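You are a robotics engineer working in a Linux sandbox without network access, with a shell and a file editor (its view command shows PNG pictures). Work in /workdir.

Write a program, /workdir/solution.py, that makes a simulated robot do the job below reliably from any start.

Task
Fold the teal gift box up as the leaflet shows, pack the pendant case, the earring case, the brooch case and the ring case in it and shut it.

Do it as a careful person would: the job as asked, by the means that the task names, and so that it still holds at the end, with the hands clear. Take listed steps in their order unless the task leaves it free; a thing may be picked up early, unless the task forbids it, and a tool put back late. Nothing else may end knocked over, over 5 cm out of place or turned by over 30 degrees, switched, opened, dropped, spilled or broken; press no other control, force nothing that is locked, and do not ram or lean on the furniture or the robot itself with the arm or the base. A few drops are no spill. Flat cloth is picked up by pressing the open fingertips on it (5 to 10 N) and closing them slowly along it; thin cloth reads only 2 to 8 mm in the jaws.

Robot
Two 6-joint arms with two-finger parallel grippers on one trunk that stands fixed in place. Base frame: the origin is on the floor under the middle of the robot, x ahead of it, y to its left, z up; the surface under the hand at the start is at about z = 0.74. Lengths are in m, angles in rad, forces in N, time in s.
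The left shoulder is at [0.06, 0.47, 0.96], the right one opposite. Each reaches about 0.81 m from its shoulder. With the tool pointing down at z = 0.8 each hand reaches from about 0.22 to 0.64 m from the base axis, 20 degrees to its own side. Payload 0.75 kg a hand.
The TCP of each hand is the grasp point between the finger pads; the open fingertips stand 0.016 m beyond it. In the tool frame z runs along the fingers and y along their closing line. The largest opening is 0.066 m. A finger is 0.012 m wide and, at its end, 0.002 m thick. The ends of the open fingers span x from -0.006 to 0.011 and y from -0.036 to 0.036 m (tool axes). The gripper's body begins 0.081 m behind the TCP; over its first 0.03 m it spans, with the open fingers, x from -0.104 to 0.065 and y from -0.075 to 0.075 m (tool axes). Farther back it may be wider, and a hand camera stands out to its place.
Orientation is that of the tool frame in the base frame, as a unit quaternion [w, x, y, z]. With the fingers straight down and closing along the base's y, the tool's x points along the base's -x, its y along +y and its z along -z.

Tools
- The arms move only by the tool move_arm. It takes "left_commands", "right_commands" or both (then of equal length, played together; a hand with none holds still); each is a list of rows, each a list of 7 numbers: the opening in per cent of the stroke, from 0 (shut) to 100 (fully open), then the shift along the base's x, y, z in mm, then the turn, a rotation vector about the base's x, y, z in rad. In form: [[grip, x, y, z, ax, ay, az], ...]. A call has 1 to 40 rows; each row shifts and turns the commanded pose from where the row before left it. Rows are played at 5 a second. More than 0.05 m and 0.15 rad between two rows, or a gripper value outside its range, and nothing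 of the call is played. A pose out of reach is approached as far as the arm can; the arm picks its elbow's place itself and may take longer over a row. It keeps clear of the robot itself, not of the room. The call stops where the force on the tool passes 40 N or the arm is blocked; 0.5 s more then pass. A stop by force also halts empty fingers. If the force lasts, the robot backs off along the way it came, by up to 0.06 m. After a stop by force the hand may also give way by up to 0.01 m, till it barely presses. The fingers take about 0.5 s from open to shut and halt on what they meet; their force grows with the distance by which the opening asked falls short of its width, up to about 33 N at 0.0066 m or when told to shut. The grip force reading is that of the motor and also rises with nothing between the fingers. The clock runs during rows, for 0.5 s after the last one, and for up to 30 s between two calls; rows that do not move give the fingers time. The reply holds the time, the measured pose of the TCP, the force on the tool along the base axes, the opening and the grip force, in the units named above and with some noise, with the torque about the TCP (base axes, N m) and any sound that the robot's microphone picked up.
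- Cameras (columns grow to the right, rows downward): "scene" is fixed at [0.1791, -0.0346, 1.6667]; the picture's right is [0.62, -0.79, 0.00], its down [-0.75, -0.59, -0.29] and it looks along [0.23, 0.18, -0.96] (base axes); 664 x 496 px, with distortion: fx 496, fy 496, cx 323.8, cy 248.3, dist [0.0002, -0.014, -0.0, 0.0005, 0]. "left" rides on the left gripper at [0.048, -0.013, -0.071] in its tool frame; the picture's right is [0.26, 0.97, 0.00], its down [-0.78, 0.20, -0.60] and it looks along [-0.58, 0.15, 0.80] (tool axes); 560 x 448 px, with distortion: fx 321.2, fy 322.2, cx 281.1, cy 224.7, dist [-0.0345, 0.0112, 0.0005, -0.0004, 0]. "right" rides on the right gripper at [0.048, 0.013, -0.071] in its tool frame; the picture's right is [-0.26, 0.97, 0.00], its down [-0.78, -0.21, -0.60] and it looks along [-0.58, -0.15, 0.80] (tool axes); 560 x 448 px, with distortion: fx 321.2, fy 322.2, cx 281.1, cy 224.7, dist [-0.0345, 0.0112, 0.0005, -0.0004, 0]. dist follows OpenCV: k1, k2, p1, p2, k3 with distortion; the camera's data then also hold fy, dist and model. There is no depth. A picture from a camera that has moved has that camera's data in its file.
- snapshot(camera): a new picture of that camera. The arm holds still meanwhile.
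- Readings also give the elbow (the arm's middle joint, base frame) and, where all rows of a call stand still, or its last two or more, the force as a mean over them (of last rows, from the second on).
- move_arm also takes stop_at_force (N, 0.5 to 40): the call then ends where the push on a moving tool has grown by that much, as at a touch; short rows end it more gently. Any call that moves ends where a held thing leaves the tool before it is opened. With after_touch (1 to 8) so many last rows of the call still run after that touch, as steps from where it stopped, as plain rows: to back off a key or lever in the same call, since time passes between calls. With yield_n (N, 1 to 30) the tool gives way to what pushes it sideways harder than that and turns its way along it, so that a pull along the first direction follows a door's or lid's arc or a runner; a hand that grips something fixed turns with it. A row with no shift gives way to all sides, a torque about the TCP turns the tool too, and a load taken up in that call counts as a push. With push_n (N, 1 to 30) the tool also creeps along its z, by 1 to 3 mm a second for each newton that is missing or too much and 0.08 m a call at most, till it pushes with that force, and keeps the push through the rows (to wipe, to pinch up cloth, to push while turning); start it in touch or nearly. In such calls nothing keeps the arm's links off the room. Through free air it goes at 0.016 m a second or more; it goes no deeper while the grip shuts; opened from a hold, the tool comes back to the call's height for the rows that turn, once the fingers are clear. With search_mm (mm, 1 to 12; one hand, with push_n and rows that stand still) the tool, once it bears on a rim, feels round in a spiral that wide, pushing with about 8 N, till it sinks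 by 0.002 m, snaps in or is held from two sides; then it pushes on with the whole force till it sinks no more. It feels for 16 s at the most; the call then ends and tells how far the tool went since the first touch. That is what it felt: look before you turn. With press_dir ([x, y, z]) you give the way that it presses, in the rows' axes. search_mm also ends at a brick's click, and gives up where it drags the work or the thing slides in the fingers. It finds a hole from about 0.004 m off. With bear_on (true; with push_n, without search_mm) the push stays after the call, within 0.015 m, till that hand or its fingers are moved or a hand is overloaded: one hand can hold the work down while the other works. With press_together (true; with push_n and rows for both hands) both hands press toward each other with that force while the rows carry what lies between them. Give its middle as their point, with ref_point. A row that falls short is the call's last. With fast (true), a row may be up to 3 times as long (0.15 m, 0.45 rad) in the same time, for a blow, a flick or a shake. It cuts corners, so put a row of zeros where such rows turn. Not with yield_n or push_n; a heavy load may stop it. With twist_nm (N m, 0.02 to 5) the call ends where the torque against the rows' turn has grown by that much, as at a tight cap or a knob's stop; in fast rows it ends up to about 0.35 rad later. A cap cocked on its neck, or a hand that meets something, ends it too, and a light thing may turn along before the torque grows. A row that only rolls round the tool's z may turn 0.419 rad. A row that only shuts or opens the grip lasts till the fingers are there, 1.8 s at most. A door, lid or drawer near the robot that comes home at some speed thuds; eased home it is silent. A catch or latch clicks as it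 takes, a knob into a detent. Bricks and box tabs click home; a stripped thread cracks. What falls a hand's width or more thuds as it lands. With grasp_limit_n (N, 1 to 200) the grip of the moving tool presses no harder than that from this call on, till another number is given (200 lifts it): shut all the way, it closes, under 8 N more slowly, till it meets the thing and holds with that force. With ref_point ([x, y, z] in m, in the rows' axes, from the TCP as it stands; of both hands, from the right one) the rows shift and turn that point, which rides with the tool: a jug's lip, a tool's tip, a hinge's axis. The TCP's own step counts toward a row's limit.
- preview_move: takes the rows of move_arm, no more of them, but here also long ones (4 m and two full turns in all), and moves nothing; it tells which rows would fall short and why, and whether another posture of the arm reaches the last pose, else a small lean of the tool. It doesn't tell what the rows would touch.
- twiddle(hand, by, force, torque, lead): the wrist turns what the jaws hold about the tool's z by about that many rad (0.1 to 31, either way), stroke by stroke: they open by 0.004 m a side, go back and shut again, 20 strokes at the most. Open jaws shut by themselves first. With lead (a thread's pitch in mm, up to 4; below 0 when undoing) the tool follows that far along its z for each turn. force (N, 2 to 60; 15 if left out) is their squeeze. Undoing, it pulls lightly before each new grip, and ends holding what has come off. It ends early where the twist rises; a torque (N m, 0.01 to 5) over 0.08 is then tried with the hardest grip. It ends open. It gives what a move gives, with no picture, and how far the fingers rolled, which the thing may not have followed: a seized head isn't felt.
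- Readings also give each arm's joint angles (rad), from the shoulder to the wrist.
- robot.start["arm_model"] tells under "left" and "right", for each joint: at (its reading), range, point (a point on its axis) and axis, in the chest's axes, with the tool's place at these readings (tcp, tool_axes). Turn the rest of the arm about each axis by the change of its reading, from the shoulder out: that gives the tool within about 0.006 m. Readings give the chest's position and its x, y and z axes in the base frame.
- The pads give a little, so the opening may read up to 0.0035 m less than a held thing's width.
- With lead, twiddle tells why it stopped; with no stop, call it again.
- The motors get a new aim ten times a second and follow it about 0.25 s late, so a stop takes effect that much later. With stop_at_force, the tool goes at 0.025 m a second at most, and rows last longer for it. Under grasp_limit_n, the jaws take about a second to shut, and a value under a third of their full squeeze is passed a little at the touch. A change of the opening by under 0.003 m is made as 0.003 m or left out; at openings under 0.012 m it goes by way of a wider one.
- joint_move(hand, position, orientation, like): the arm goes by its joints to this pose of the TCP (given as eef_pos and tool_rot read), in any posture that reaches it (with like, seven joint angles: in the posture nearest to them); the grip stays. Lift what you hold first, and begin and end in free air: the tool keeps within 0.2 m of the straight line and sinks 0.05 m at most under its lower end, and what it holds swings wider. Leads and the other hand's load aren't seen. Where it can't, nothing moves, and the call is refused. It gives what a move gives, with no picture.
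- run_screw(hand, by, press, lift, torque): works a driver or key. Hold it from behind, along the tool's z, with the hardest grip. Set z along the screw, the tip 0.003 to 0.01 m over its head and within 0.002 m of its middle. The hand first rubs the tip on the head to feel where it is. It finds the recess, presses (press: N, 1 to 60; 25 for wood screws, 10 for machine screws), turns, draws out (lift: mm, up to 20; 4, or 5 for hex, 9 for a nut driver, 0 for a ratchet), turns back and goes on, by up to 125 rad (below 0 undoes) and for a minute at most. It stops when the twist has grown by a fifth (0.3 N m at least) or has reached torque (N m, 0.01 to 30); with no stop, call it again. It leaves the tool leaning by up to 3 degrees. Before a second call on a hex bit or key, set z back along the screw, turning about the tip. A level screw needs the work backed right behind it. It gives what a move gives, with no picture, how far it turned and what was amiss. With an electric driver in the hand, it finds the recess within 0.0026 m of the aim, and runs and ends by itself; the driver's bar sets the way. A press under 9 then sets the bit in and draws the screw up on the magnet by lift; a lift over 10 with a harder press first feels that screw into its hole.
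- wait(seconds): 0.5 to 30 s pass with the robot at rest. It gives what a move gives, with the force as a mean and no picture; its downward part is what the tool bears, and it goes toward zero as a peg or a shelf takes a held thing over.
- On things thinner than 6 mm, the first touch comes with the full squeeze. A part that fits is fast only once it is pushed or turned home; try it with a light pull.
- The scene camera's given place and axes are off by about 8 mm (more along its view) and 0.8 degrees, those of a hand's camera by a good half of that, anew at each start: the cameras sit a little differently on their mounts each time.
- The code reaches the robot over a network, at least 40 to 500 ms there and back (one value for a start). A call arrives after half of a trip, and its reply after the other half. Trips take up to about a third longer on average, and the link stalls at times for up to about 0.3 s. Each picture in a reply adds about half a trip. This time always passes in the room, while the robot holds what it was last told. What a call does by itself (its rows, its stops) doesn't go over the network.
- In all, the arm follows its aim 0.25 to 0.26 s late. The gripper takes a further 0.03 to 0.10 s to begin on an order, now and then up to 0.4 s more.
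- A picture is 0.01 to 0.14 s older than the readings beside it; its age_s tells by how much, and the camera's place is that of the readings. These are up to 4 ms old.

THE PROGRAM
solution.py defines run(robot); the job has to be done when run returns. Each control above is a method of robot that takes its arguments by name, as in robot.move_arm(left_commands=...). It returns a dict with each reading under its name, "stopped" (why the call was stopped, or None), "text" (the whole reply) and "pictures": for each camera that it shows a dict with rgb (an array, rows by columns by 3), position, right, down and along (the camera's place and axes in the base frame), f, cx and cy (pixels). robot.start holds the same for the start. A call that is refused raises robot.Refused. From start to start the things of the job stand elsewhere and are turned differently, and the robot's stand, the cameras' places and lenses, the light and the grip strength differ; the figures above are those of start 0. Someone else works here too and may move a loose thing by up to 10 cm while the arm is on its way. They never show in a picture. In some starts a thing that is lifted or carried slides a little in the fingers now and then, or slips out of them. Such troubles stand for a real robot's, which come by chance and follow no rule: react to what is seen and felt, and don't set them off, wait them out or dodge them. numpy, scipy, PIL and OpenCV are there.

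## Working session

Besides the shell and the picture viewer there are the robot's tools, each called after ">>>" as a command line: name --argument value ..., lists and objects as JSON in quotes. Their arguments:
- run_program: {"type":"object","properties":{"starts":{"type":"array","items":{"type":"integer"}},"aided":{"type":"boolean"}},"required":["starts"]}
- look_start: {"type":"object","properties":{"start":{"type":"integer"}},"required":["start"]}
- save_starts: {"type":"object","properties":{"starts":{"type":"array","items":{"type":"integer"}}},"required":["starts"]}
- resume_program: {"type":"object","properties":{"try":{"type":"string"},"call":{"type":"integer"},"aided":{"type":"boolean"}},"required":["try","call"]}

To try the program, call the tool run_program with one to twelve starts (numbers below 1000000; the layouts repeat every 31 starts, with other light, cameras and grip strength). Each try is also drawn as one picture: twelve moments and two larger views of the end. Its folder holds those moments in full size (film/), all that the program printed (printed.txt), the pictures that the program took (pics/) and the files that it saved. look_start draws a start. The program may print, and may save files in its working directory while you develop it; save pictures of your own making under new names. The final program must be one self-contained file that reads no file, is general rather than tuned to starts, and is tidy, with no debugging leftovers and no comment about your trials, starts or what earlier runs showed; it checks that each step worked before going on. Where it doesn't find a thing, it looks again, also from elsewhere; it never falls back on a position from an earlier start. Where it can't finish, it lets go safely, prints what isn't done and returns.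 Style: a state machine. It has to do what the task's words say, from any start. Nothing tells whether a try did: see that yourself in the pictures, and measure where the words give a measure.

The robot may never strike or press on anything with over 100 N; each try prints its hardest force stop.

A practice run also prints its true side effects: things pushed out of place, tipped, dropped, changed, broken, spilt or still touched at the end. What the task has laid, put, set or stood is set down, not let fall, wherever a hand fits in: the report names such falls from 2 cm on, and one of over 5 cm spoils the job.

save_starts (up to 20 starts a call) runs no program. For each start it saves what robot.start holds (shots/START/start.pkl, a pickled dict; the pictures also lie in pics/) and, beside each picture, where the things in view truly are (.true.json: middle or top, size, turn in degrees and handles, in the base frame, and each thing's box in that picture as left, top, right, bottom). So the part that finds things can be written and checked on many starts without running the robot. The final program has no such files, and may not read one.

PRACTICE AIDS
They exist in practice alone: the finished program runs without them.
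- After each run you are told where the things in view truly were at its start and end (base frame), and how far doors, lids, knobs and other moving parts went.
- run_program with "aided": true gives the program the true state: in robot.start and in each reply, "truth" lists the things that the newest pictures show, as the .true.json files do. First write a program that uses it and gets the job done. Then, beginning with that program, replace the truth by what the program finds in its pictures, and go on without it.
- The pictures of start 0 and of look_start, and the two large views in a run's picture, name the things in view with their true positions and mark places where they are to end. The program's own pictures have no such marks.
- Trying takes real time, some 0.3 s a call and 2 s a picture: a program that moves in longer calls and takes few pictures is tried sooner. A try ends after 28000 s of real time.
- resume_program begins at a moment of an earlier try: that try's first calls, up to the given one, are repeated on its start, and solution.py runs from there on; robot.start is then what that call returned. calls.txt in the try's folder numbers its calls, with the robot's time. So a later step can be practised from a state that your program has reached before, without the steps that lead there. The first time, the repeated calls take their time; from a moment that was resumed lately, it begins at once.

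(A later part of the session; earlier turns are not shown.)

```bash
cd /workdir; cat src/c_motion.py
```

```text
# ---------------------------------------------------------------- moving and looking

class Trouble(Exception):
    """Something went wrong that the current step cannot put right."""


class NoWay(Trouble):
    """An arm cannot go where it is wanted; it has not moved."""


def parking(side):
    sign = 1 if side == "left" else -1
    return frame(turn(-sign * 0.3 * EZ) @ DOWN, (0.32, sign * 0.42, TABLE_Z + 0.17))


def tool_pose(point, along, across, at=TIP):
    """The pose that puts the tool's point `at` here, fingers along one direction and closing along another."""
    z = unit(along)
    y = unit(np.asarray(across, float) - z * (z @ across))
    rot = np.c_[np.cross(y, z), y, z]
    return frame(rot, np.asarray(point, float) - rot @ at)


def lean_and_spin(pose):
    """An orientation as a spin about the vertical from DOWN, and then a lean (a rotation vector)."""
    axis = np.cross(-EZ, pose[:3, 2])
    lean = axis / max(np.linalg.norm(axis), 1e-9) * np.arccos(np.clip(-pose[2, 2], -1, 1))
    spun = turn(-lean) @ pose[:3, :3] @ DOWN
    return lean, np.arctan2(spun[1, 0], spun[0, 0])


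NO_PUSH = np.zeros(3)
Key = namedtuple("Key", "pose opening push angles", defaults=(NO_PUSH, None))


class Hand:
    """One arm: its readings, and the lead its command needs to overcome the joints' sag and friction."""

    PLAY = np.array([2.5, 10.0, 7.0, 3.0, 5.0, 4.0]) * 1e-3
    STIFFNESS = np.array([175.0, 320.0, 480.0, 80.0, 200.0, 50.0])

    def __init__(self, side, chain):
        self.side, self.chain = side, chain
        self.q = self.goal = self.command = self.force = self.torque = None
        self.width = self.opening = STROKE
        self.heading, self.push = np.zeros(6), NO_PUSH
        self.trims = np.zeros((2, 6))

    def read(self, reply):
        w, x, y, z = reply[self.side + "_tool_rot"]
        q = self.chain.joints(frame(Rotation.from_quat([x, y, z, w]).as_matrix(), reply[self.side + "_eef_pos"]))
        rounded = np.delete(reply[self.side + "_joint angles"], 2)
        self.q = q if abs(q - rounded).max() < 0.01 else rounded
        self.width = reply[self.side + "_gripper_width"]
        self.force, self.torque = np.array(reply[self.side + "_ft_force"]), np.array(reply[self.side + "_ft_torque"])

    def lead(self):
        tool, axes, points = self.chain.links(self.goal)
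        torques = np.cross(axes, carry(tool, TIP) - points) @ self.push
        weight = self.chain.weight_torques(self.goal)[0]
        sag = np.array([0, -3e-3 - 2.8e-3 * weight, -5.5e-3, 0, 0, 0])
        heading = self.heading.copy()
        heading[1] = min(1, heading[1] + max(0, -self.push[2] / 6))      # bearing down, the shoulder never eases off
        trim = self.trims[0] + (heading + 1) / 2 * (self.trims[1] - self.trims[0])
        friction = self.PLAY + (0, 1.3e-3 * weight, 0, 0, 0, 0)
        return sag + heading * friction + trim + torques / self.STIFFNESS

    def row(self, goal, opening, push=NO_PUSH):
        """The row of move_arm that takes the joints to this goal, the fingertips pushing with this force."""
        self.heading = np.clip(self.heading + (goal - self.goal) / 0.002, -1, 1)
        self.goal, self.opening, self.push, before = goal, opening, push, self.command
        self.command = self.chain.pose(goal + self.lead())
        return np.r_[np.clip(100 * opening / STROKE, 0, 100), (self.command - before)[:3, 3] / MM,
                     rotvec_of(self.command[:3, :3] @ before[:3, :3].T)]

    def learn(self):
        """After a free move: put the miss of each joint down to its friction, and head for the goal."""
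        miss = self.goal - self.q
        for way, trim in zip((-1, 1), self.trims):
            trim += np.where(self.heading * way > 0.9, np.clip(miss, -0.012, 0.012), 0)
        self.trims = np.clip(self.trims, -0.025, 0.025)
        self.heading = np.where(abs(miss) > 0.0008, np.sign(miss), self.heading)


class Rig:
    """Both arms and the cameras. Poses here are true ones, as far as the belief knows the arms' errors."""

    ROW_SHIFT, ROW_TURN = 0.025, 0.095

    def __init__(self, robot):
        self.robot, self.belief, self.room = robot, Belief(), Room()
        self.hands = {side: Hand(side, chain) for side, chain in self.belief.chains.items()}
        self.sounds = ""
        self.holder = self.hold = None         # the hand that bears on the box, and the key with which it does
        self.tried = defaultdict(list)         # for each task, the arms and postures with which it was tried
        self.read(robot.start)

    def read(self, reply):
        self.sounds += str(reply.get("heard") or "")
        for hand in self.hands.values():
            hand.read(reply)

    def pose(self, side):
        return self.belief.tool(side, self.hands[side].q)

    def aim(self, side):
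        return self.belief.tool(side, self.hands[side].goal)

    def solve(self, side, pose):
        return self.hands[side].chain.joints(pose, self.belief[side])

    def anchor(self, side):
        """Make the arm's command known, by sending it to where it is."""
        hand = self.hands[side]
        hand.goal, hand.heading, hand.push = hand.q, np.zeros(6), NO_PUSH
        hand.command = hand.chain.pose(hand.goal + hand.lead())
        x, y, z, w = Rotation.from_matrix(hand.command[:3, :3]).as_quat().tolist()
        try:
            self.read(self.robot.joint_move(hand=side, position=hand.command[:3, 3].tolist(), orientation=[w, x, y, z],
                                            like=np.insert(hand.q, 2, 0).tolist()))
        except self.robot.Refused:             # it touches something, and a stop has left its command where it is
            hand.command = hand.chain.pose(hand.q)

    def play(self, tracks, **options):
        """Play lists of (joints, opening, push), one entry a row. Returns why it was stopped, if it was."""
        tracks = {side: track for side, track in tracks.items() if track}
        length = max(map(len, tracks.values()), default=0)
        if not length:
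            return None
        rows = np.reshape([[self.hands[side].row(*track[min(i, len(track) - 1)]) for side, track in tracks.items()]
                           for i in range(length)], (length, len(tracks), 7))
        shifts, turns = (np.linalg.norm(part, axis=2).max(axis=1) for part in (rows[..., 1:4], rows[..., 4:]))
        parts = np.maximum(shifts // 48, turns // 0.145).astype(int) + 1
        rows[..., 1:] /= parts[:, None, None]
        rows = np.repeat(rows, parts, axis=0)
        for first in range(0, len(rows), 40):
            reply = self.robot.move_arm(**{side + "_commands": rows[first:first + 40, i].tolist()
                                           for i, side in enumerate(tracks)}, **options)
            self.read(reply)
            if reply["stopped"] or "out of reach" in reply["text"]:
                for side in SIDES:
                    if side in tracks or f"({side} hand)" in str(reply["stopped"]):
                        self.anchor(side)
                left = re.search(r"row (\d+) \((\w+) hand\): the held thing left", reply["stopped"] or "")
                if left and left[2] in tracks and tracks[left[2]][-1][1] > 0:        # open fingers only brushed it
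                    done = np.searchsorted(np.cumsum(parts), first + int(left[1]), side="right")
                    return self.play({side: track[min(done, len(track) - 1):] for side, track in tracks.items()}, **options)
                return reply["stopped"] or "out of reach"
        return None

    def track(self, side, waypoints, speed=0.12, start=None):
        """Rows along straight lines through poses or keys."""
        hand, step, rows = self.hands[side], min(0.2 * speed, self.ROW_SHIFT), []
        last = start or Key(self.aim(side), hand.opening, hand.push)
        for waypoint in waypoints:
            key = waypoint if isinstance(waypoint, Key) else Key(waypoint, last.opening)
            distance, angle = gap(last.pose, key.pose)
            count = int(np.ceil(max(distance / step, angle / min(8 * step, self.ROW_TURN), key.opening != last.opening,
                                    np.linalg.norm(key.push - last.push) / 3) - 1e-3))
            for share in np.arange(1, count + 1) / max(count, 1):
                q = self.solve(side, between(last.pose, key.pose, share))
                if not hand.chain.allows(q, 0.0):
                    raise NoWay(f"the {side} hand cannot reach {key.pose[:3, 3].round(3)}")
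                rows.append((q, last.opening + share * (key.opening - last.opening),
                             last.push + share * (key.push - last.push)))
            last = key
        return rows

    def move_both(self, waypoints, speed):
        """Take each hand through its waypoints, so that they start and arrive together."""
        tracks = {side: self.track(side, points, speed) for side, points in waypoints.items()}
        length = max(1, *map(len, tracks.values()))
        for side, track in tracks.items():
            hand = self.hands[side]
            rows = np.array([np.r_[row] for row in [(hand.goal, hand.opening, hand.push)] + track])
            at = np.linspace(0, len(track), length + 1)[1:]
            rows = np.array([np.interp(at, np.arange(len(rows)), column) for column in rows.T]).T
            tracks[side] = [(row[:6], row[6], row[7:]) for row in rows]
        return self.play(tracks)

    def move(self, side, *waypoints, speed=0.12, **options):
        return self.play({side: self.track(side, waypoints, speed)}, **options)

    def glide(self, side, start, end):
        """Joints along a straight line between two poses, the hand spinning the way that its wrist allows."""
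        (lean_a, spin_a), (lean_b, spin_b) = lean_and_spin(start), lean_and_spin(end)
        for spin in sorted(wrap(spin_b - spin_a) + np.array([0, -2, 2]) * np.pi, key=abs):
            angle = np.hypot(spin, np.linalg.norm(lean_b - lean_a))
            count = int(max(gap(start, end)[0] / self.ROW_SHIFT, angle / self.ROW_TURN)) + 1
            path = [self.solve(side, frame(turn(lean_a + share * (lean_b - lean_a)) @ turn((spin_a + share * spin) * EZ)
                                           @ DOWN, start[:3, 3] + share * (end - start)[:3, 3]))
                    for share in np.linspace(0, 1, count + 1)]
            if self.hands[side].chain.allows(np.array(path[1:])) and abs(np.diff(path, axis=0)).max() < 0.6:
                return path[1:]
        return None

    def swivel(self, side, start, end):
        """Joints from one pose to another, each turning evenly and the shoulder lifting the hand where it would sink."""
        first, last = self.solve(side, start), self.solve(side, end)
        floor = min(hand_corners(pose, STROKE)[:, 2].min() for pose in (start, end)) - 0.01
        shares = np.linspace(0, 1, int(np.nan_to_num(abs(last - first).sum()) / 0.12) + 3)[1:, None]
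        for lift in (0, 0.15, 0.3, 0.5):
            path = first + shares * (last - first) - lift * np.sin(np.pi * shares) * np.eye(6)[1]
            corners = np.array([hand_corners(self.belief.tool(side, q), STROKE) for q in np.nan_to_num(path)])
            if self.hands[side].chain.allows(path) and corners[..., 2].min() > floor and self.room.hand_fits(corners).all():
                return list(path)
        return None

    def within_reach(self, side, pose):
        """The pose, drawn toward the shoulder if the arm would be stretched for it."""
        chain = self.hands[side].chain
        out = pose[:3, 3] - chain.HAND * pose[:3, 2] - chain.shoulder
        share = np.sqrt(max(chain.REACH ** 2 - out[2] ** 2, 0.01)) / np.hypot(*out[:2])
        return shifted(pose, min(share - 1, 0) * out * (1, 1, 0))

    def back_off(self, side, distance, opening=None):
        """Take any push off the fingers and draw them back along their own line."""
        pose, opening = self.aim(side), self.hands[side].opening if opening is None else opening
        self.move(side, Key(pose, opening), self.within_reach(side, shifted(pose, -distance * pose[:3, 2])))

    def crossing(self, side, start, end, margin):
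        """Two poses over these, so high that the hand passes over all that lies between them."""
        way = np.linspace(start[:3, 3], end[:3, 3], 20)
        card = carry(self.belief.box(), card_points(self.belief.angles()))
        top = max(card[cdist(card[:, :2], way[:, :2]).min(axis=1) < 0.1, 2].max(initial=0),
                  TABLE_Z + max(0.042, self.room.at(self.room.heights, way).max()))
        droop = max(pose[2, 3] - hand_corners(pose, STROKE)[:, 2].min() for pose in (start, end))
        return [self.within_reach(side, shifted(pose, max(0, top + droop + margin - pose[2, 3]) * EZ))
                for pose in (start, end)]

    def balls(self, side, q, opening):
        """A hand and its forearm as balls."""
        elbow, wrist = self.hands[side].chain.links(q)[2][2:4]
        return np.r_[hand_balls(self.belief.tool(side, q), opening), np.c_[np.linspace(wrist, elbow, 6)[1:], [0.04] * 5]]

    def route(self, side, pose, opening=None, margin=0.025):
        """Rows that rise, cross over, keeping away from the other hand, and come down to a pose."""
        hand, other = self.hands[side], self.hands[OTHER[side]]
        opening = hand.opening if opening is None else opening
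        start, end = self.crossing(side, self.aim(side), pose, margin)
        middle, balls = between(start, end, 0.5), self.balls(other.side, other.goal, other.opening)
        away = unit((hand_balls(middle, 0).mean(axis=0) - balls[:-5].mean(axis=0))[:3] * (1, 1, 0)) + 0.4 * EZ
        ways = [[]] + [[self.within_reach(side, shifted(p, out * away)) for p in (start, end)] for out in (0.05, 0.1)]
        found = []
        for stops, leg in [*product(ways, [self.glide]), *product(ways + [[parking(side)]], [self.swivel])]:
            legs = [leg(side, a, b) for a, b in zip([start] + stops, stops + [end])]
            if None not in legs:
                path = sum(legs, [])
                found.append((min(balls_apart(self.balls(side, q, opening), balls) for q in path), path))
                if found[-1][0] > 0.005:
                    break
        if not found:
            raise NoWay(f"the {side} hand finds no way to {pose[:3, 3].round(3)}")
        return (self.track(side, [start]) + [(q, opening) for q in max(found, key=lambda way: way[0])[1]]
                + self.track(side, [pose], start=Key(end, opening)))

    def travel(self, side, pose, opening=None, **way):
        stopped = self.play({side: self.route(side, pose, opening, **way)})
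        if stopped:
            raise Trouble(f"the {side} arm was stopped on its way: {stopped}")

    def settle(self, side, tolerance=0.7 * MM, tries=3):
        """In free air: correct what friction has left between the tool and its aim."""
        hand = self.hands[side]
        for _ in range(tries):
            if gap(self.pose(side), self.aim(side))[0] < tolerance or np.linalg.norm(hand.force) > 12:
                break
            hand.learn()
            self.play({side: [(hand.goal, hand.opening)]})

    def bear(self, side, force):
        """Of a hand that pushes down: change its push until the force reads as much."""
        hand = self.hands[side]
        for _ in range(2):
            lack = np.clip(force - hand.force[2], -8, 8)
            if not -5 < lack < 3:
                self.move(side, Key(self.aim(side), hand.opening, hand.push - lack * EZ))

    def grip(self, side, opening, **options):
        """Move the fingers alone. Returns the width they come to."""
        hand = self.hands[side]
        self.play({side: [(hand.goal, opening, hand.push)]}, **options)
        return hand.width

    def wait(self, seconds):
        self.read(self.robot.wait(seconds=seconds))

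    def picture(self, camera, reply=None):
        reply = reply or self.robot.snapshot(camera=camera)
        return Picture(camera, reply["pictures"][camera], {side: hand.q for side, hand in self.hands.items()},
                       {side: hand.width for side, hand in self.hands.items()})
```

```bash
cd /workdir; cat src/d_plan.py
```

```text
# ---------------------------------------------------------------- room for the hands and the box

class Hull:
    """A convex piece of the hand as half-spaces, with points along its edges."""

    def __init__(self, corners):
        hull = ConvexHull(corners)
        planes = np.unique(hull.equations.round(6), axis=0)
        self.normals, self.offsets = planes[:, :3], -planes[:, 3]
        on = abs(corners @ self.normals.T - self.offsets) < 1e-5
        self.points = np.concatenate([
            np.linspace(corners[i], corners[j], int(np.linalg.norm(corners[i] - corners[j]) / (2 * MM)) + 2)
            for i, j in combinations(hull.vertices, 2) if (on[i] & on[j]).sum() >= 2])

    def distance(self, points):
        return (points @ self.normals.T - self.offsets).max(axis=-1)


FINGERS = {s: Hull(finger_hull(s, 0.0)) for s in (1, -1)}
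PALM_HULLS = [Hull(part) for part in PALM]
# The hand as balls (x, y, z, radius); those of the fingers move apart with them.
PALM_BALLS = np.array([(0, y, -92, 40) for y in (-50, 0, 50)] + [(0, 0, z, 42) for z in (-140, -190)]
                      + [(-78, 0, -107, 40), (46, 0, -82, 32)]) * MM
FINGER_BALLS = np.array([(4, 2, 6, 11), (2, 7, -14, 18), (0, 14, -45, 27)]) * MM
BODY_X, BODY_Z = 0.182, 0.836              # the robot's own platform reaches this far and this high
BODY_MARGINS = np.repeat([6, 38, 6, 12], [16, 4, 12, 16]) * MM     # for each corner of a hand; its motor needs more
SIDES = ("left", "right")
OTHER = {"left": "right", "right": "left"}


def finger_points(finger, opening):
    return FINGERS[finger].points + finger * opening / 2 * EY


def hand_balls(pose, opening):
    balls = np.concatenate([PALM_BALLS] + [(FINGER_BALLS + (0, opening / 2, 0, 0)) * (1, s, 1, 1) for s in (1, -1)])
    return np.c_[carry(pose, balls[:, :3]), balls[:, 3]]


def balls_apart(a, b):
    """The least gap between two sets of balls; b may be a stack of such sets."""
    gaps = cdist(a[:, :3], b.reshape(-1, 4)[:, :3]) - a[:, 3:] - b.reshape(-1, 4)[:, 3]
    return gaps.min(axis=0).reshape(b.shape[:-1]).min(axis=-1)


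def hand_corners(pose, opening):
    return carry(pose, np.concatenate(PALM + [finger_hull(s, opening)[:8] for s in (1, -1)]))


def from_body(corners):
    """How much room a hand with these corners (or each of many) has to spare from the robot's platform."""
    distances = np.linalg.norm(np.maximum(corners[..., ::2] - (BODY_X, BODY_Z), 0), axis=-1)
    return (distances - np.resize(BODY_MARGINS, corners.shape[-2])).min(axis=-1)


def card_points(angles, panels=PANELS):
    """Points all over these panels, in the box frame."""
    frames = panel_frames(np.eye(4), angles)
    return np.concatenate([np.empty((0, 3))] + [carry(frames[s.panel], s.cloud) for s in SOLIDS if s.panel in panels])


def clearance(pose, opening, for_palm, for_fingers):
    """The least gap from a hand's palm to one set of points on the card and from its fingers to another."""
    palm, fingers = (carry(inverse(pose), points) for points in (for_palm, for_fingers))
    palm, fingers = palm[palm[:, 2] < -0.05], fingers[(abs(fingers) < 0.08).all(axis=1)]
    gaps = [hull.distance(palm) for hull in PALM_HULLS]
    gaps += [hull.distance(fingers - s * opening / 2 * EY) for s, hull in FINGERS.items()]
    return np.concatenate(gaps).min(initial=0.02) - CARD / 2


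class Room:
    """Which of the table is bare, and how high the things on the rest of it may be."""

    CELL, CORNER, SHAPE = 5 * MM, np.array([0.0, -0.7]), (190, 300)
    TALL, BESIDE, LOW = 0.13, 0.05, 0.022
    NEAR_EDGE, FAR = 0.27, 0.6

    def __init__(self):
        self.cells = np.c_[np.indices(self.SHAPE).reshape(2, -1).T * self.CELL + self.CORNER,
                           np.full(np.prod(self.SHAPE), TABLE_Z)]
        self.bare = np.zeros(len(self.cells), bool)
        self.cases = {}                        # where each case was last seen outside the box
        self.measure()

    def see(self, belief, picture):
        """Any picture can show that the table is bare; only the one from above, that something stands on it."""
        pose = belief.camera(picture)
        pixels, depth = picture.pixels(pose, self.cells)
        seen = (depth > 0.05) & picture.inside(pixels) & ~picture.at(belief.hidden(picture, pose, 6), pixels)
        seen &= ~picture.at(picture.is_teal, pixels)
        colour = np.log(picture.at(picture.rgb, pixels) + 4)
        tint = colour[:, ::2] - colour[:, 1:2]
        card = carry(belief.box(), card_points(belief.angles()))
        near_card = cKDTree(card).query(self.cells, distance_upper_bound=0.05)[0]
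        wood = seen & (near_card > 0.015) & (near_card < 0.05) & (tint[:, 0] - tint[:, 1] > 0.3)
        if wood.sum() > 50:
            table = np.linalg.norm(tint - np.median(tint[wood], axis=0), axis=1) < 0.2
            self.bare |= seen & table
            if picture.camera == "scene":
                self.bare &= ~seen | table | (colour.max(axis=1) < np.median(colour[wood, 0]) - 0.6)
        self.bare |= near_card < 9 * MM
        self.measure()

    def measure(self):
        taken = ~self.bare & (self.cells[:, 0] > self.NEAR_EDGE)
        taken = cv2.morphologyEx(taken.reshape(self.SHAPE).astype(np.uint8), cv2.MORPH_OPEN, np.ones((4, 4), np.uint8))
        heights = np.where(self.cells[:, 0] > self.FAR, self.TALL, self.BESIDE)
        for place in self.cases.values():
            heights[np.linalg.norm(self.cells[:, :2] - place[:2], axis=1) < 0.11] = self.LOW
        self.heights = cv2.dilate(taken * heights.reshape(self.SHAPE), np.ones((5, 5), np.uint8))
        outside, inside = (cv2.distanceTransform(mask, cv2.DIST_L2, 5) for mask in (1 - taken, taken))
        self.distances = (outside - inside) * self.CELL

    def at(self, grid, points):
        index = np.round((points[..., :2] - self.CORNER) / self.CELL).astype(int)
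        return grid[np.clip(index[..., 0], 0, self.SHAPE[0] - 1), np.clip(index[..., 1], 0, self.SHAPE[1] - 1)]

    def hand_fits(self, corners):
        """Whether a hand with these corners (or each of many) is clear of the things around and of the robot."""
        height = self.at(self.heights, corners)
        return ((corners[..., 2] > TABLE_Z + height + 0.01) | (height == 0)).all(axis=-1) & (from_body(corners) > 0)


# ---------------------------------------------------------------- choosing a stroke, an arm and a place
# Strokes are given in the box frame, so that they follow the box when it is seen to have moved.

class Stroke:
    """One way to do a step: make(angles) gives its keys for the creases as they are."""

    def __init__(self, make, angles, cost=0.0, sides=SIDES):
        self.make, self.cost, self.sides = make, cost, sides
        keys = make(angles)
        self.keys = [keys[i] for i in np.unique(np.linspace(0, len(keys) - 1, 7).round().astype(int))]
        self.poses = np.array([key.pose for key in self.keys])
        self.wrists = self.poses[:, :3, 3] - Chain.HAND * self.poses[:, :3, 2]
        self.corners = np.concatenate([hand_corners(key.pose, key.opening) for key in self.keys])
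        self.balls = np.array([hand_balls(key.pose, key.opening) for key in self.keys])

    def is_clear(self, touched):
        """Whether the hand keeps off the table and the card; the fingers may touch the named panels."""
        rest = [name for name in PANELS if name not in touched]
        return all(hand_corners(key.pose, 0.0)[:8 * len(PALM), 2].min() > 0.015
                   and clearance(key.pose, key.opening, card_points(key.angles), card_points(key.angles, rest)) > 2 * MM
                   for key in self.keys)

    def ease(self, rig, side, boxes, tried=()):
        """How well an arm can play the stroke with the box in each of these frames; -inf where it cannot.

        It counts against a posture if it is like one that was tried before.
        """
        chain = rig.hands[side].chain
        q = chain.joints(boxes[:, None] @ self.poses) - rig.belief[side][:6]
        room = chain.room(q).min(axis=1)
        able = (side in self.sides) & (room > 0.08) & (abs(np.diff(q, axis=1)).max(axis=(1, 2), initial=0) < 1.5)
        alike = sum(abs(q[:, -1] - posture).max(axis=1) < 0.3 for hand, posture in tried if hand == side)
        ease = np.where(able, np.minimum(room, 0.4) - self.cost - 0.08 * alike, -np.inf)
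        corners = spread_over(boxes[able], self.corners)
        ease[able] -= np.where(rig.room.hand_fits(corners), 15 * np.maximum(0.016 - from_body(corners), 0), np.inf)
        return ease


def pressing(spot, lean, heading, spin, angles):
    """The key at which the shut fingers stand on a spot of the box frame."""
    rot = turn(heading * EZ) @ turn(lean * EY) @ turn(spin * EZ) @ DOWN
    tip = np.r_[finger_hull(1, 0)[:4], finger_hull(-1, 0)[:4]]
    low = tip[tip @ rot[2] < (tip @ rot[2]).min() + 0.3 * MM].mean(axis=0)
    return [Key(frame(rot, spot - rot @ low), 0.0, angles=angles)]


def lifted(pose, distance):
    """A pose on the way off a hold, which leads up and then back along the fingers."""
    rise = min(distance, 0.018)
    return shifted(pose, rise * EZ - (distance - rise) * pose[:3, 2])


def laid_over(pose, edge):
    """The pose, shifted so that the shut fingers lie across an edge along x, their tips reaching beyond it."""
    pose = shifted(pose, (edge[1] + 6 * MM - carry(pose, finger_hull(1, 0)[:4] * (1, 0, 1))[:, 1].min()) * EY)
    points = carry(pose, np.r_[finger_points(1, 0), finger_points(-1, 0)])
    over = points[abs(points[:, 1] - edge[1]) < MM]
    return shifted(pose, (edge - over[over[:, 2].argmin()]) * (1, 0, 1))


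def leaning(wall, spot, lean, heading, spin, angles):
    """The key at which the shut fingers, from outside, lie across a wall's top at a spot of its inner edge."""
    about = frame(np.c_[-PANELS[wall].axis, np.cross(PANELS[wall].axis, EZ), EZ])
    spot = carry(inverse(about), spot)
    return [key._replace(pose=about @ laid_over(key.pose, spot)) for key in pressing(spot, lean, heading, spin, angles)]


TILTS = [(0, 0), *product((22, 43), range(0, 360, 30))]
RIM = np.array([0, -58.4, 44])             # the inner edge of the latched front wall's top, in mm
RIM_TILTS = list(product((45, 55), range(-150, -29, 15)))


def holds_on(spots, stages, wall=None):
    """Ways to press on one of these spots (in mm), flat or on a wall, that keep clear of the card in these stages."""
    spots = np.array(list(spots)) * MM
    make, tilts = (partial(leaning, wall), RIM_TILTS) if wall else (pressing, TILTS)
    points = np.concatenate([card_points(angles) for angles in stages])
    points = points[points[:, 2] > spots[0, 2] + 3 * MM]
    holds = [Stroke(partial(make, spot, lean * DEG, heading * DEG, spin * DEG), stages[0], lean / 300)
             for spot, (lean, heading), spin in product(spots, tilts, (0, 90, 180, 270))]
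    return [hold for hold in holds if hold.corners[:8 * len(PALM), 2].min() > 0.015
            and clearance(hold.poses[0], 0.0, points, points) > 4 * MM]


# A task is one step of the job: the strokes that could do it, the procedure that plays one, and up to two lists of
# holds for the other hand: of the first it needs one all through the stroke, of the second one at its end.
SPANS = slice(None), slice(-1, None)
Task = namedtuple("Task", "name creases strokes holds perform")
Plan = namedtuple("Plan", "score task side stroke holds index", defaults=(None,) * 5)


def standing_walls(angles):
    walls = [name for name in ("left side", "right side") if 60 * DEG < angles[name] < 110 * DEG]
    return walls + ["front"] if is_latched(angles) else walls


def is_latched(angles):
    return angles["front"] > 78 * DEG and angles["top"] + angles["inner"] > 140 * DEG


class Places:
    """The places to which the box can be slid without touching anything, and the way to each."""

    STEP = np.array([0.015, 0.015, 10 * DEG])

    def __init__(self, rig, margin):
        now, may_turn = rig.belief["place"], standing_walls(rig.belief.angles())
        counts = [np.arange(np.ceil((low - at) / step), (high - at) / step)
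                  for low, high, at, step in zip((0.27, -0.05), (0.56, 0.42), now, self.STEP)]
        counts = [np.union1d(steps, [0]) for steps in counts] + [np.arange(-19, 20) if may_turn else [0]]
        cells = np.stack(np.meshgrid(*counts, indexing="ij"), axis=-1)
        self.places, here = now + cells * self.STEP, (cells == 0).all(axis=-1)
        points = card_points(rig.belief.angles())
        rim = np.concatenate([np.linspace(a, b, int(np.linalg.norm(b - a) / 0.015) + 1, endpoint=False)
                              for hull in [points[ConvexHull(points[:, :2]).vertices]]
                              for a, b in zip(hull, np.roll(hull, -1, axis=0))])
        rim = spread_over(placed(self.places.reshape(-1, 3)), rim)
        space = np.minimum(rig.room.at(rig.room.distances, rim), rim[..., 0] - BODY_X - 6 * MM)
        space = space.min(axis=1).reshape(here.shape)
        self.steps = np.where(here, 0.0, np.inf)
        for step in range(1, here.size):
            free = space >= min(margin, space[here][0] + 3 * MM * (step - 2))
            reached = binary_dilation(np.isfinite(self.steps), np.ones((3, 3, 3))) & free & np.isinf(self.steps)
            if not reached.any():
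                break
            self.steps[reached] = step
        self.cells = np.argwhere(np.isfinite(self.steps))
        self.boxes = placed(self.places[tuple(self.cells.T)])
        self.costs = 0.03 * self.steps[tuple(self.cells.T)]

    def way(self, index):
        cell, home, way = self.cells[index], np.argwhere(self.steps == 0)[0], []
        while self.steps[tuple(cell)] > 0:
            way.insert(0, self.places[tuple(cell)])
            nearer = self.cells[(abs(self.cells - cell).max(axis=1) == 1)
                                & (self.steps[tuple(self.cells.T)] < self.steps[tuple(cell)])]
            aim = cell + (home - cell) / self.steps[tuple(cell)]
            cell = min(nearer, key=lambda near: np.linalg.norm(near - aim))
        return way


def arms_cross(left, right):
    """Whether with the wrists at these points one hand would stand in the way of the other's forearm."""
    crossed = left[..., 1] < right[..., 1] - 0.06
    for side, own, other in (("left", left, right), ("right", right, left)):
        way, apart = unit((Chain(side).shoulder - own)[..., :2]), (other - own)[..., :2]
        along = (apart * way).sum(axis=-1)
        crossed |= (along > 0) & ((apart ** 2).sum(axis=-1) - along ** 2 < 0.085 ** 2)
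    return crossed


def crowding(stroke, span, others):
    """The cost of each of some other hands being close to a part of a stroke; infinite where they would touch."""
    apart = balls_apart(np.concatenate(stroke.balls[span]), others)
    return np.where(apart > -0.005, 40 * np.maximum(0.008 - apart, 0), np.inf)


def best_plan(rig, task, boxes, costs=0.0):
    """The best arm, stroke and holds for a task, with the box in one of these frames."""
    best, tried = Plan(-np.inf), rig.tried[task.name]
    if not (task.strokes and all(task.holds)):
        return best
    balls = [np.array([np.concatenate(hold.balls) for hold in holds]) for holds in task.holds]
    for late in range(1, len(balls)):          # the hand has to come down to this hold beside the other
        above = [hand_balls(shifted(lifted(hold.poses[0], 0.04), 0.02 * EZ), 0) for hold in task.holds[late]]
        balls[late] = np.concatenate([balls[late], above], axis=1)
    wrists = [np.array([hold.wrists[-1:] for hold in holds]) for holds in task.holds]
    crowded = [[crowding(stroke, span, group) for group, span in zip(balls, SPANS)] for stroke in task.strokes]
    for side in SIDES:
        ease = np.array([stroke.ease(rig, side, boxes, tried) for stroke in task.strokes]) - costs
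        places = np.argsort(-ease.max(axis=0))[:1500]
        places = places[np.isfinite(ease.max(axis=0)[places])]
        holding = [np.array([hold.ease(rig, OTHER[side], boxes[places], tried) for hold in holds]) for holds in task.holds]
        for stroke, own, rows in zip(task.strokes, ease[:, places], crowded):
            tables = [table - row[:, None] for row, table in zip(rows, holding)]
            hope = 0.6 * own + 0.4 * np.min([table.max(axis=0) for table in tables] or [own], axis=0)
            for j in np.argsort(-hope)[:200]:
                if hope[j] <= best.score:
                    break
                box, columns = boxes[places[j]], []
                for table, theirs, span in zip(tables, wrists, SPANS):
                    pair = {side: carry(box, stroke.wrists[span]), OTHER[side]: carry(box, theirs)}
                    columns.append(np.where(arms_cross(**pair).any(axis=1), -np.inf, table[:, j]))
                score = 0.6 * own[j] + 0.4 * min([column.max() for column in columns] or [own[j]])
                if score > best.score:
                    best = Plan(score, task, side, stroke,
                                [holds[column.argmax()] for holds, column in zip(task.holds, columns)], places[j])
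    return best


def plan_any(rig, makers, content):
    """A plan for one of some tasks, and the way along which to slide the box first if no plan reaches this score."""
    tasks, best = [], Plan(-np.inf)
    for make in makers:
        tasks.append(make())
        best = max(best, best_plan(rig, tasks[-1], rig.belief.box()[None]), key=lambda plan: plan.score)
        if best.score > content:
            return best, []
    for margin, enough in ((0.012, 0.0), (0.002, -np.inf)):
        places = Places(rig, margin)
        moved = max((best_plan(rig, task, places.boxes, places.costs) for task in tasks), key=lambda plan: plan.score)
        plan, way = (moved, places.way(moved.index)) if moved.score > best.score + 0.06 else (best, [])
        if plan.score > enough:
            return plan, way
    raise Trouble(f"no hand finds a way to {tasks[0].name}")
```

```bash
cd /workdir; cat src/e_strokes.py
```

```text
# ---------------------------------------------------------------- strokes
# A fold frame is a crease's own: x out along the unfolded panel, y toward its inner face, z along the hinge.
# A hand in it leans outward by `lean` and along the hinge by `pitch`; `flip` turns it half round.

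LENGTH = {"side": 40.1 * MM, "wing": 32.2 * MM, "flap": 31.5 * MM, "inner": 39.4 * MM, "front": 41.6 * MM,
          "lid": 124.8 * MM}
SWEEP_FORCE = {"side": 6.5, "wing": 7.0, "flap": 11.0, "front": 5.0}      # what a crease takes at the finger, in N
ROLL = ("front", "top", "inner")
COVER = ("back", "lid", "flap")
SQUARE = np.pi / 2
FORK = 0.03                                # the opening at which one finger works alone
OUTER, INNER = 1, -1


def kind_of(crease):
    return crease.split()[-1]


def length_of(crease):
    return LENGTH[kind_of(crease)]


def fold_frame(crease, angles):
    panel = PANELS[crease]
    own = frame(np.c_[np.cross(EZ, panel.axis), EZ, panel.axis], panel.pivot)
    return panel_frames(np.eye(4), angles)[panel.parent] @ own


def edge_at(length, angle, u):
    """Where the back of a panel ends, in its fold frame."""
    return length * radial(angle) + CARD / 2 * radial(angle - SQUARE) + u * EZ


def fork(point, opening, finger, lean, pitch, flip):
    """A pose that closes across the hinge, with the outer or the inner fingertip at a point."""
    across = np.array([np.cos(lean), -np.sin(lean), 0])
    along = -np.cos(pitch) * np.array([np.sin(lean), np.cos(lean), 0]) - np.sin(pitch) * EZ
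    pose = tool_pose(point, along, flip * across, TIP + flip * finger * opening / 2 * EY)
    return shifted(pose, 5 * MM * abs(pose[1, 0]) * EY)


def behind(hinge, angle, length, overlap, u, opening, finger, lean, pitch, flip):
    """A pose in which one finger touches the back of a panel, reaching this far over its edge."""
    way = max(angle, SQUARE)
    point = hinge + edge_at(length, angle, u) - overlap * radial(way)
    pose = fork((point[0], max(point[1], 3 * MM), point[2]), opening, finger, lean, pitch, flip)
    spots, out = carry(pose, finger_points(flip * finger, opening)) - hinge, radial(way - SQUARE)
    past_edge = (length - spots @ radial(angle)) / max(out @ radial(angle), 1e-6)
    past_back = (spots @ radial(angle + SQUARE) + CARD / 2) / max(-out @ radial(angle + SQUARE), 1e-6)
    return shifted(pose, np.minimum(past_edge, past_back).max() * out)


def coming_to(keys, aside, height=0.025):
    """The keys, after two more that come down beside the first and then close in on it."""
    first = keys[0]._replace(pose=shifted(keys[0].pose, aside), push=NO_PUSH)
    return [first._replace(pose=shifted(first.pose, -height * first.pose[:3, 2])), first] + keys


def lift_keys(crease, u, pitch, flip, angles, tilt=0.0, end=50 * DEG):
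    """One finger stands on the blank, the other takes a flat panel by its edge; tilting the hand raises the edge."""
    length, base, spare = length_of(crease), fold_frame(crease, angles), 6.5 * MM
    stand = np.array([-min(0.02, STROKE - length - spare), CARD / 2, u])

    def key(angle, spare=0.0, height=0.0):
        reach = edge_at(length, angle, u) - stand
        width = min(np.linalg.norm(reach) + spare, STROKE)
        pose = fork(stand + height * EY, width, INNER, -np.arctan2(reach[1], reach[0]) - tilt, pitch, flip)
        return Key(base @ pose, width, angles={**angles, crease: angle})

    return ([key(0, spare, height * MM) for height in (30, 7, 0)] + [key(angle) for angle in np.linspace(0, end, 7)]
            + [key(end, STROKE, height * MM) for height in (4, 30)])


def last_hinge(creases, angles):
    """The hinge of the last of some panels in a row and its angle, in the fold frame of the first."""
    hinge = (inverse(fold_frame(creases[0], angles)) @ fold_frame(creases[-1], angles))[:3, 3] * (1, 1, 0)
    return hinge, sum(angles[name] for name in creases)


def sweep_keys(creases, end, u, lean, pitch, flip, angles):
    """The outer finger gets behind the raised edge of a row of panels and carries the first round to the end angle."""
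    length, start, base, keys = length_of(creases[-1]), angles[creases[0]], fold_frame(creases[0], angles), []
    force = SWEEP_FORCE[kind_of(creases[0])]
    for turned in np.linspace(0, end - start, int((end - start) / (11 * DEG)) + 2):
        load = min(1, turned / (15 * DEG))
        state = {**angles, creases[0]: start + turned, **{name: angles[name] + 7 * DEG * load for name in creases[1:]}}
        hinge, angle = last_hinge(creases, state)
        overlap = length * np.interp(angle, (35 * DEG, 60 * DEG), (0.5, 0.27))
        pose = behind(hinge, angle, length, overlap, u, FORK, OUTER, lean, pitch, flip)
        keys.append(Key(base @ pose, FORK, base[:3, :3] @ radial(max(angle, 50 * DEG) + SQUARE) * force * load, state))
    return coming_to(keys, 8 * MM * base[:3, 0])


def there_and_back(start, peak, rest, count):
    return [*np.linspace(start, peak, count), *np.linspace(peak, rest, count // 2 + 1)[1:]]


def ear_keys(ear, end, pitch, flip, angles):
    """The fingers take an ear by its faces from above, turn it about its hinge, and last draw its side upright."""
    side = PANELS[ear].parent

    def key(angle, lean=min(angles[side], 84 * DEG), over=0.0):
        state = {**angles, ear: angle, side: lean}
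        base = fold_frame(ear, state)
        up = np.sign(base[2, 2]) * EZ
        height = carry(inverse(base), PANELS[side].pivot) * EZ + (23 * MM + over) * up
        along = -np.cos(pitch) * up - np.sin(pitch) * radial(angle)
        return Key(base @ tool_pose(0.032 * radial(angle) + height, along, flip * radial(angle + SQUARE)), 0.026,
                   angles=state)

    return ([key(angles[ear], over=0.035)] + [key(angle) for angle in there_and_back(angles[ear], end, 87 * DEG, 13)]
            + [key(87 * DEG, SQUARE)])


def crimp_keys(u, pitch, flip, angles):
    """The fingers take the inner wall by its faces and bend it, its foot pressed on the table to spare the wall top."""
    base = fold_frame("front", angles)

    def key(stage, over=0.0):
        state = {**angles, **dict(zip(ROLL, stage))}
        hinge, angle = last_hinge(ROLL, state)
        point = hinge + (0.011 + over) * radial(angle) + u * EZ
        return Key(base @ fork(point, 0.0, OUTER, SQUARE - angle, pitch, flip), 0.026, -stage[3] * EZ, state)

    stages = np.array([[angles[name] / DEG for name in ROLL] + [0], (12, 18, 26, 6), (0, 12, 42, 22), (0, 12, 92, 22),
                       (0, 12, 75, 6), (36, 12, 42, 0)]) * (DEG, DEG, DEG, 1)
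    return [key(stages[0], 0.045)] + [key(stage) for a, b in zip(stages, stages[1:])
                                      for stage in np.linspace(a, b, 4)[:-1]] + [key(stages[-1])]


def roll_keys(u, lean, pitch, flip, angles):
    """The inner finger stands the front up, folds the inner wall down and draws it and the top in over the ears.

    The outer finger stays well off till it is below the wall top, and backs the front from then on.
    """
    base, keys, inner = fold_frame("front", angles), [], angles["inner"] / DEG
    # The three creases; the fingertip's distance from the last, its force and its share of the lean; the spare opening.
    stages = np.array([[angles[name] / DEG for name in ROLL] + [24, 1, 0.45, 0], (88, 20, inner + 8, 25, 5, 1, 17),
                       (88, 22, max(72, inner + 12), 27, 8, 1, 12), (88, 22, max(80, inner + 14), 28, 8, 1, 0),
                       (88, 22, 115, 30, 9, 0.75, 0), (88, 55, 122, 32, 9, 0, 0)]) * (DEG, DEG, DEG, MM, 1, lean, MM)
    rows = [row for a, b, count in zip(stages, stages[1:], (4, 2, 2, 5, 4)) for row in np.linspace(a, b, count + 1)[:-1]]
    for i, (*bends, reach, force, tilt, spare) in enumerate(rows + [stages[-1]]):
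        state = {**angles, **dict(zip(ROLL, bends))}
        hinge, angle = last_hinge(ROLL, state)
        wall = edge_at(0.025, stages[-1, 0], 0)[0]
        width = (wall - (hinge + edge_at(reach, angle, 0))[0]) / np.cos(tilt) + spare if i >= 4 else 0.048
        push = force * radial(min(angle, np.pi) + SQUARE)
        pose = behind(hinge, angle, LENGTH["inner"], LENGTH["inner"] - reach, u, width, INNER, tilt, pitch, flip)
        keys.append(Key(base @ pose, width, base[:3, :3] @ push, state))
    return coming_to(keys, 14 * MM * base[:3, 0])


def wall_keys(wall, u, pitch, flip, angles):
    """The fingers come down astride a standing wall, to take it by its faces and hold it upright."""
    base, edge = fold_frame(wall, angles), length_of(wall) * radial(angles[wall])
    middle = np.array([-3.4 * MM if wall == "front" else edge[0] / 2, edge[1], u])
    return [Key(base @ fork(middle + over * EY, 0.0, OUTER, 0.0, pitch, flip), FORK + abs(edge[0]),
                angles={**angles, wall: angle})
            for over, angle in ((0.02, angles[wall]), (-0.02, max(angles[wall], 82 * DEG)))]


def clamp_keys(wall, u, lean, pitch, flip, angles):
    """The open fingers stand astride the top of a wall, leaning away from the box, to pinch it and bear down on it."""
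    overlap = 0.016
    edge = edge_at(length_of(wall), angles[wall], u) + CARD * radial(angles[wall] + SQUARE)
    width = (CARD + (overlap - 3 * MM) * np.sin(lean)) / np.cos(lean)
    pose = fork(edge - overlap * radial(SQUARE - lean), width, INNER, lean, pitch, flip)
    return [Key(fold_frame(wall, angles) @ pose, width + 0.018, angles=angles)]


def choices(make, angles, touched, **options):
    """Of the strokes for all combinations of these options, each given as {value: cost}, those that have room."""
    strokes = (Stroke(partial(make, *(value for value, _ in combination)), angles, sum(cost for _, cost in combination))
               for combination in product(*(option.items() for option in options.values())))
    return [stroke for stroke in strokes if stroke.is_clear(touched)]


def degrees(*values, best=0, cost=0.003):
    return {value * DEG: abs(value - best) * cost for value in values}


def millimetres(*values, best=0, cost=0.001):
    return {value * MM: abs(value - best) * cost for value in values}


FLIPS = {1: 0.0, -1: 0.0}


def back_keys(wing, along, lean, share, flip, angles, end=91 * DEG):
    """The fingers take a standing wing by its faces, and raise the lid and the back wall by it."""
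    spot = PANELS[wing].pivot * (1, 0, 1) + along * EY + 14 * MM * np.cross(EZ, PANELS[wing].axis)

    def key(angle, over=0.0):
        state = {**angles, "back": angle}
        face = panel_frames(np.eye(4), state)[wing]
        rot = turn((lean + share * (angle - angles["back"])) * EX) @ turn(8 * DEG * PANELS[wing].axis)
        return Key(tool_pose(carry(face, spot) + over * rot @ EZ, rot @ -EZ, flip * rot @ EX), 0.026, angles=state)

    return [key(angles["back"], 0.04)] + [key(angle) for angle in there_and_back(angles["back"], end, 34 * DEG, 10)]


def lid_keys(u, lean, pitch, flip, angles, end=66 * DEG):
    """The inner finger gets behind the lid and carries it over, till the outer one stands behind the back wall."""
    base, keys = fold_frame("back", angles), []
    width = (60 * MM * np.sin(end) + 0.5 * MM) / np.cos(lean)
    stages = np.r_[np.linspace((angles["back"], angles["lid"], 0.035), (SQUARE, 5 * DEG, 0.04), 6),
                   np.linspace((SQUARE, 15 * DEG, 0.052), (SQUARE, 35 * DEG, 0.065), 3),
                   np.linspace((SQUARE, 50 * DEG, 0.065), (SQUARE, end, 0.065), 3)]
    for back, lid, overlap in stages:
        lid = max(lid, min(angles["lid"], 50 * DEG))
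        state = {**angles, "back": back, "lid": lid}
        pose = behind(*last_hinge(COVER[:2], state), LENGTH["lid"], overlap, u, width, INNER, lean, pitch, flip)
        push = radial(back + lid + SQUARE) * 0.25 / (LENGTH["lid"] - overlap)
        keys.append(Key(base @ pose, width, base[:3, :3] @ push, state))
    return coming_to(keys, 0.022 * EY)


def lowered(key, lid, force):
    """The last of the lid's keys, tipped about its outer fingertip till the lid is at this angle."""
    tips = carry(key.pose, [TIP + s * key.opening / 2 * EY for s in (1, -1)])
    pivot = tips[tips[:, 1].argmax()]
    return Key(swing(pivot, (lid - key.angles["lid"]) * EX) @ key.pose, key.opening, force, {**key.angles, "lid": lid})


def tuck_keys(stages, u, lean, pitch, flip, angles):
    """The shut fingers, from the front, carry the flap through these angles of back wall, lid and flap."""
    base, keys = fold_frame("back", angles), []
    for stage in stages:
        state = {**angles, **dict(zip(COVER, stage))}
        hinge, angle = last_hinge(COVER, state)
        pose = behind(hinge, angle, LENGTH["flap"], 0.011, u, 0.0, OUTER, -lean, pitch, flip)
        force = np.interp(state["flap"], (angles["flap"], 105 * DEG), (1, 7))
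        keys.append(Key(base @ pose, 0.0, base[:3, :3] @ radial(angle + SQUARE) * force, state))
    return keys


def rim_key(u, lean, pitch, flip, angles):
    """The shut fingers lie across the top of the front wall, leaning away from the box."""
    pose = fold_frame("back", angles) @ fork(np.zeros(3), 0.0, OUTER, -lean, pitch, flip)
    return Key(laid_over(pose, RIM * MM + u * EX), 0.0, angles=angles)


def front_keys(u, lean, pitch, flip, angles):
    """All that the hand at the front does while the lid is shut: it holds the rim, then folds the flap."""
    stages = np.array([(90, 67, 50), (90, 71, 108)]) * DEG
    return [rim_key(u, lean, pitch, flip, angles)] + tuck_keys(stages, u, lean, pitch, flip, angles)


def grasp_key(name, axis, pitch, flip):
    """The open fingers round a case, in its frame, closing along one of its axes."""
    across = flip * np.eye(3)[axis]
    along = turn(pitch * across) @ -EZ
    tip = (CASE_FOOT + 10 * MM) * EZ + along * (3.5 * MM - 5 * MM * abs(np.sin(pitch))) / np.cos(pitch)
    return Key(tool_pose(tip, along, across), 2 * CASES[name][axis] + 6 * MM)


def setting_keys(slot, grasp, angles):
    """The fingers bring a case down onto its place in the box."""
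    return [Key(shifted(slot @ grasp.pose, height * EZ), grasp.opening, angles=angles) for height in (0.05, 0.025, 0.0)]
```

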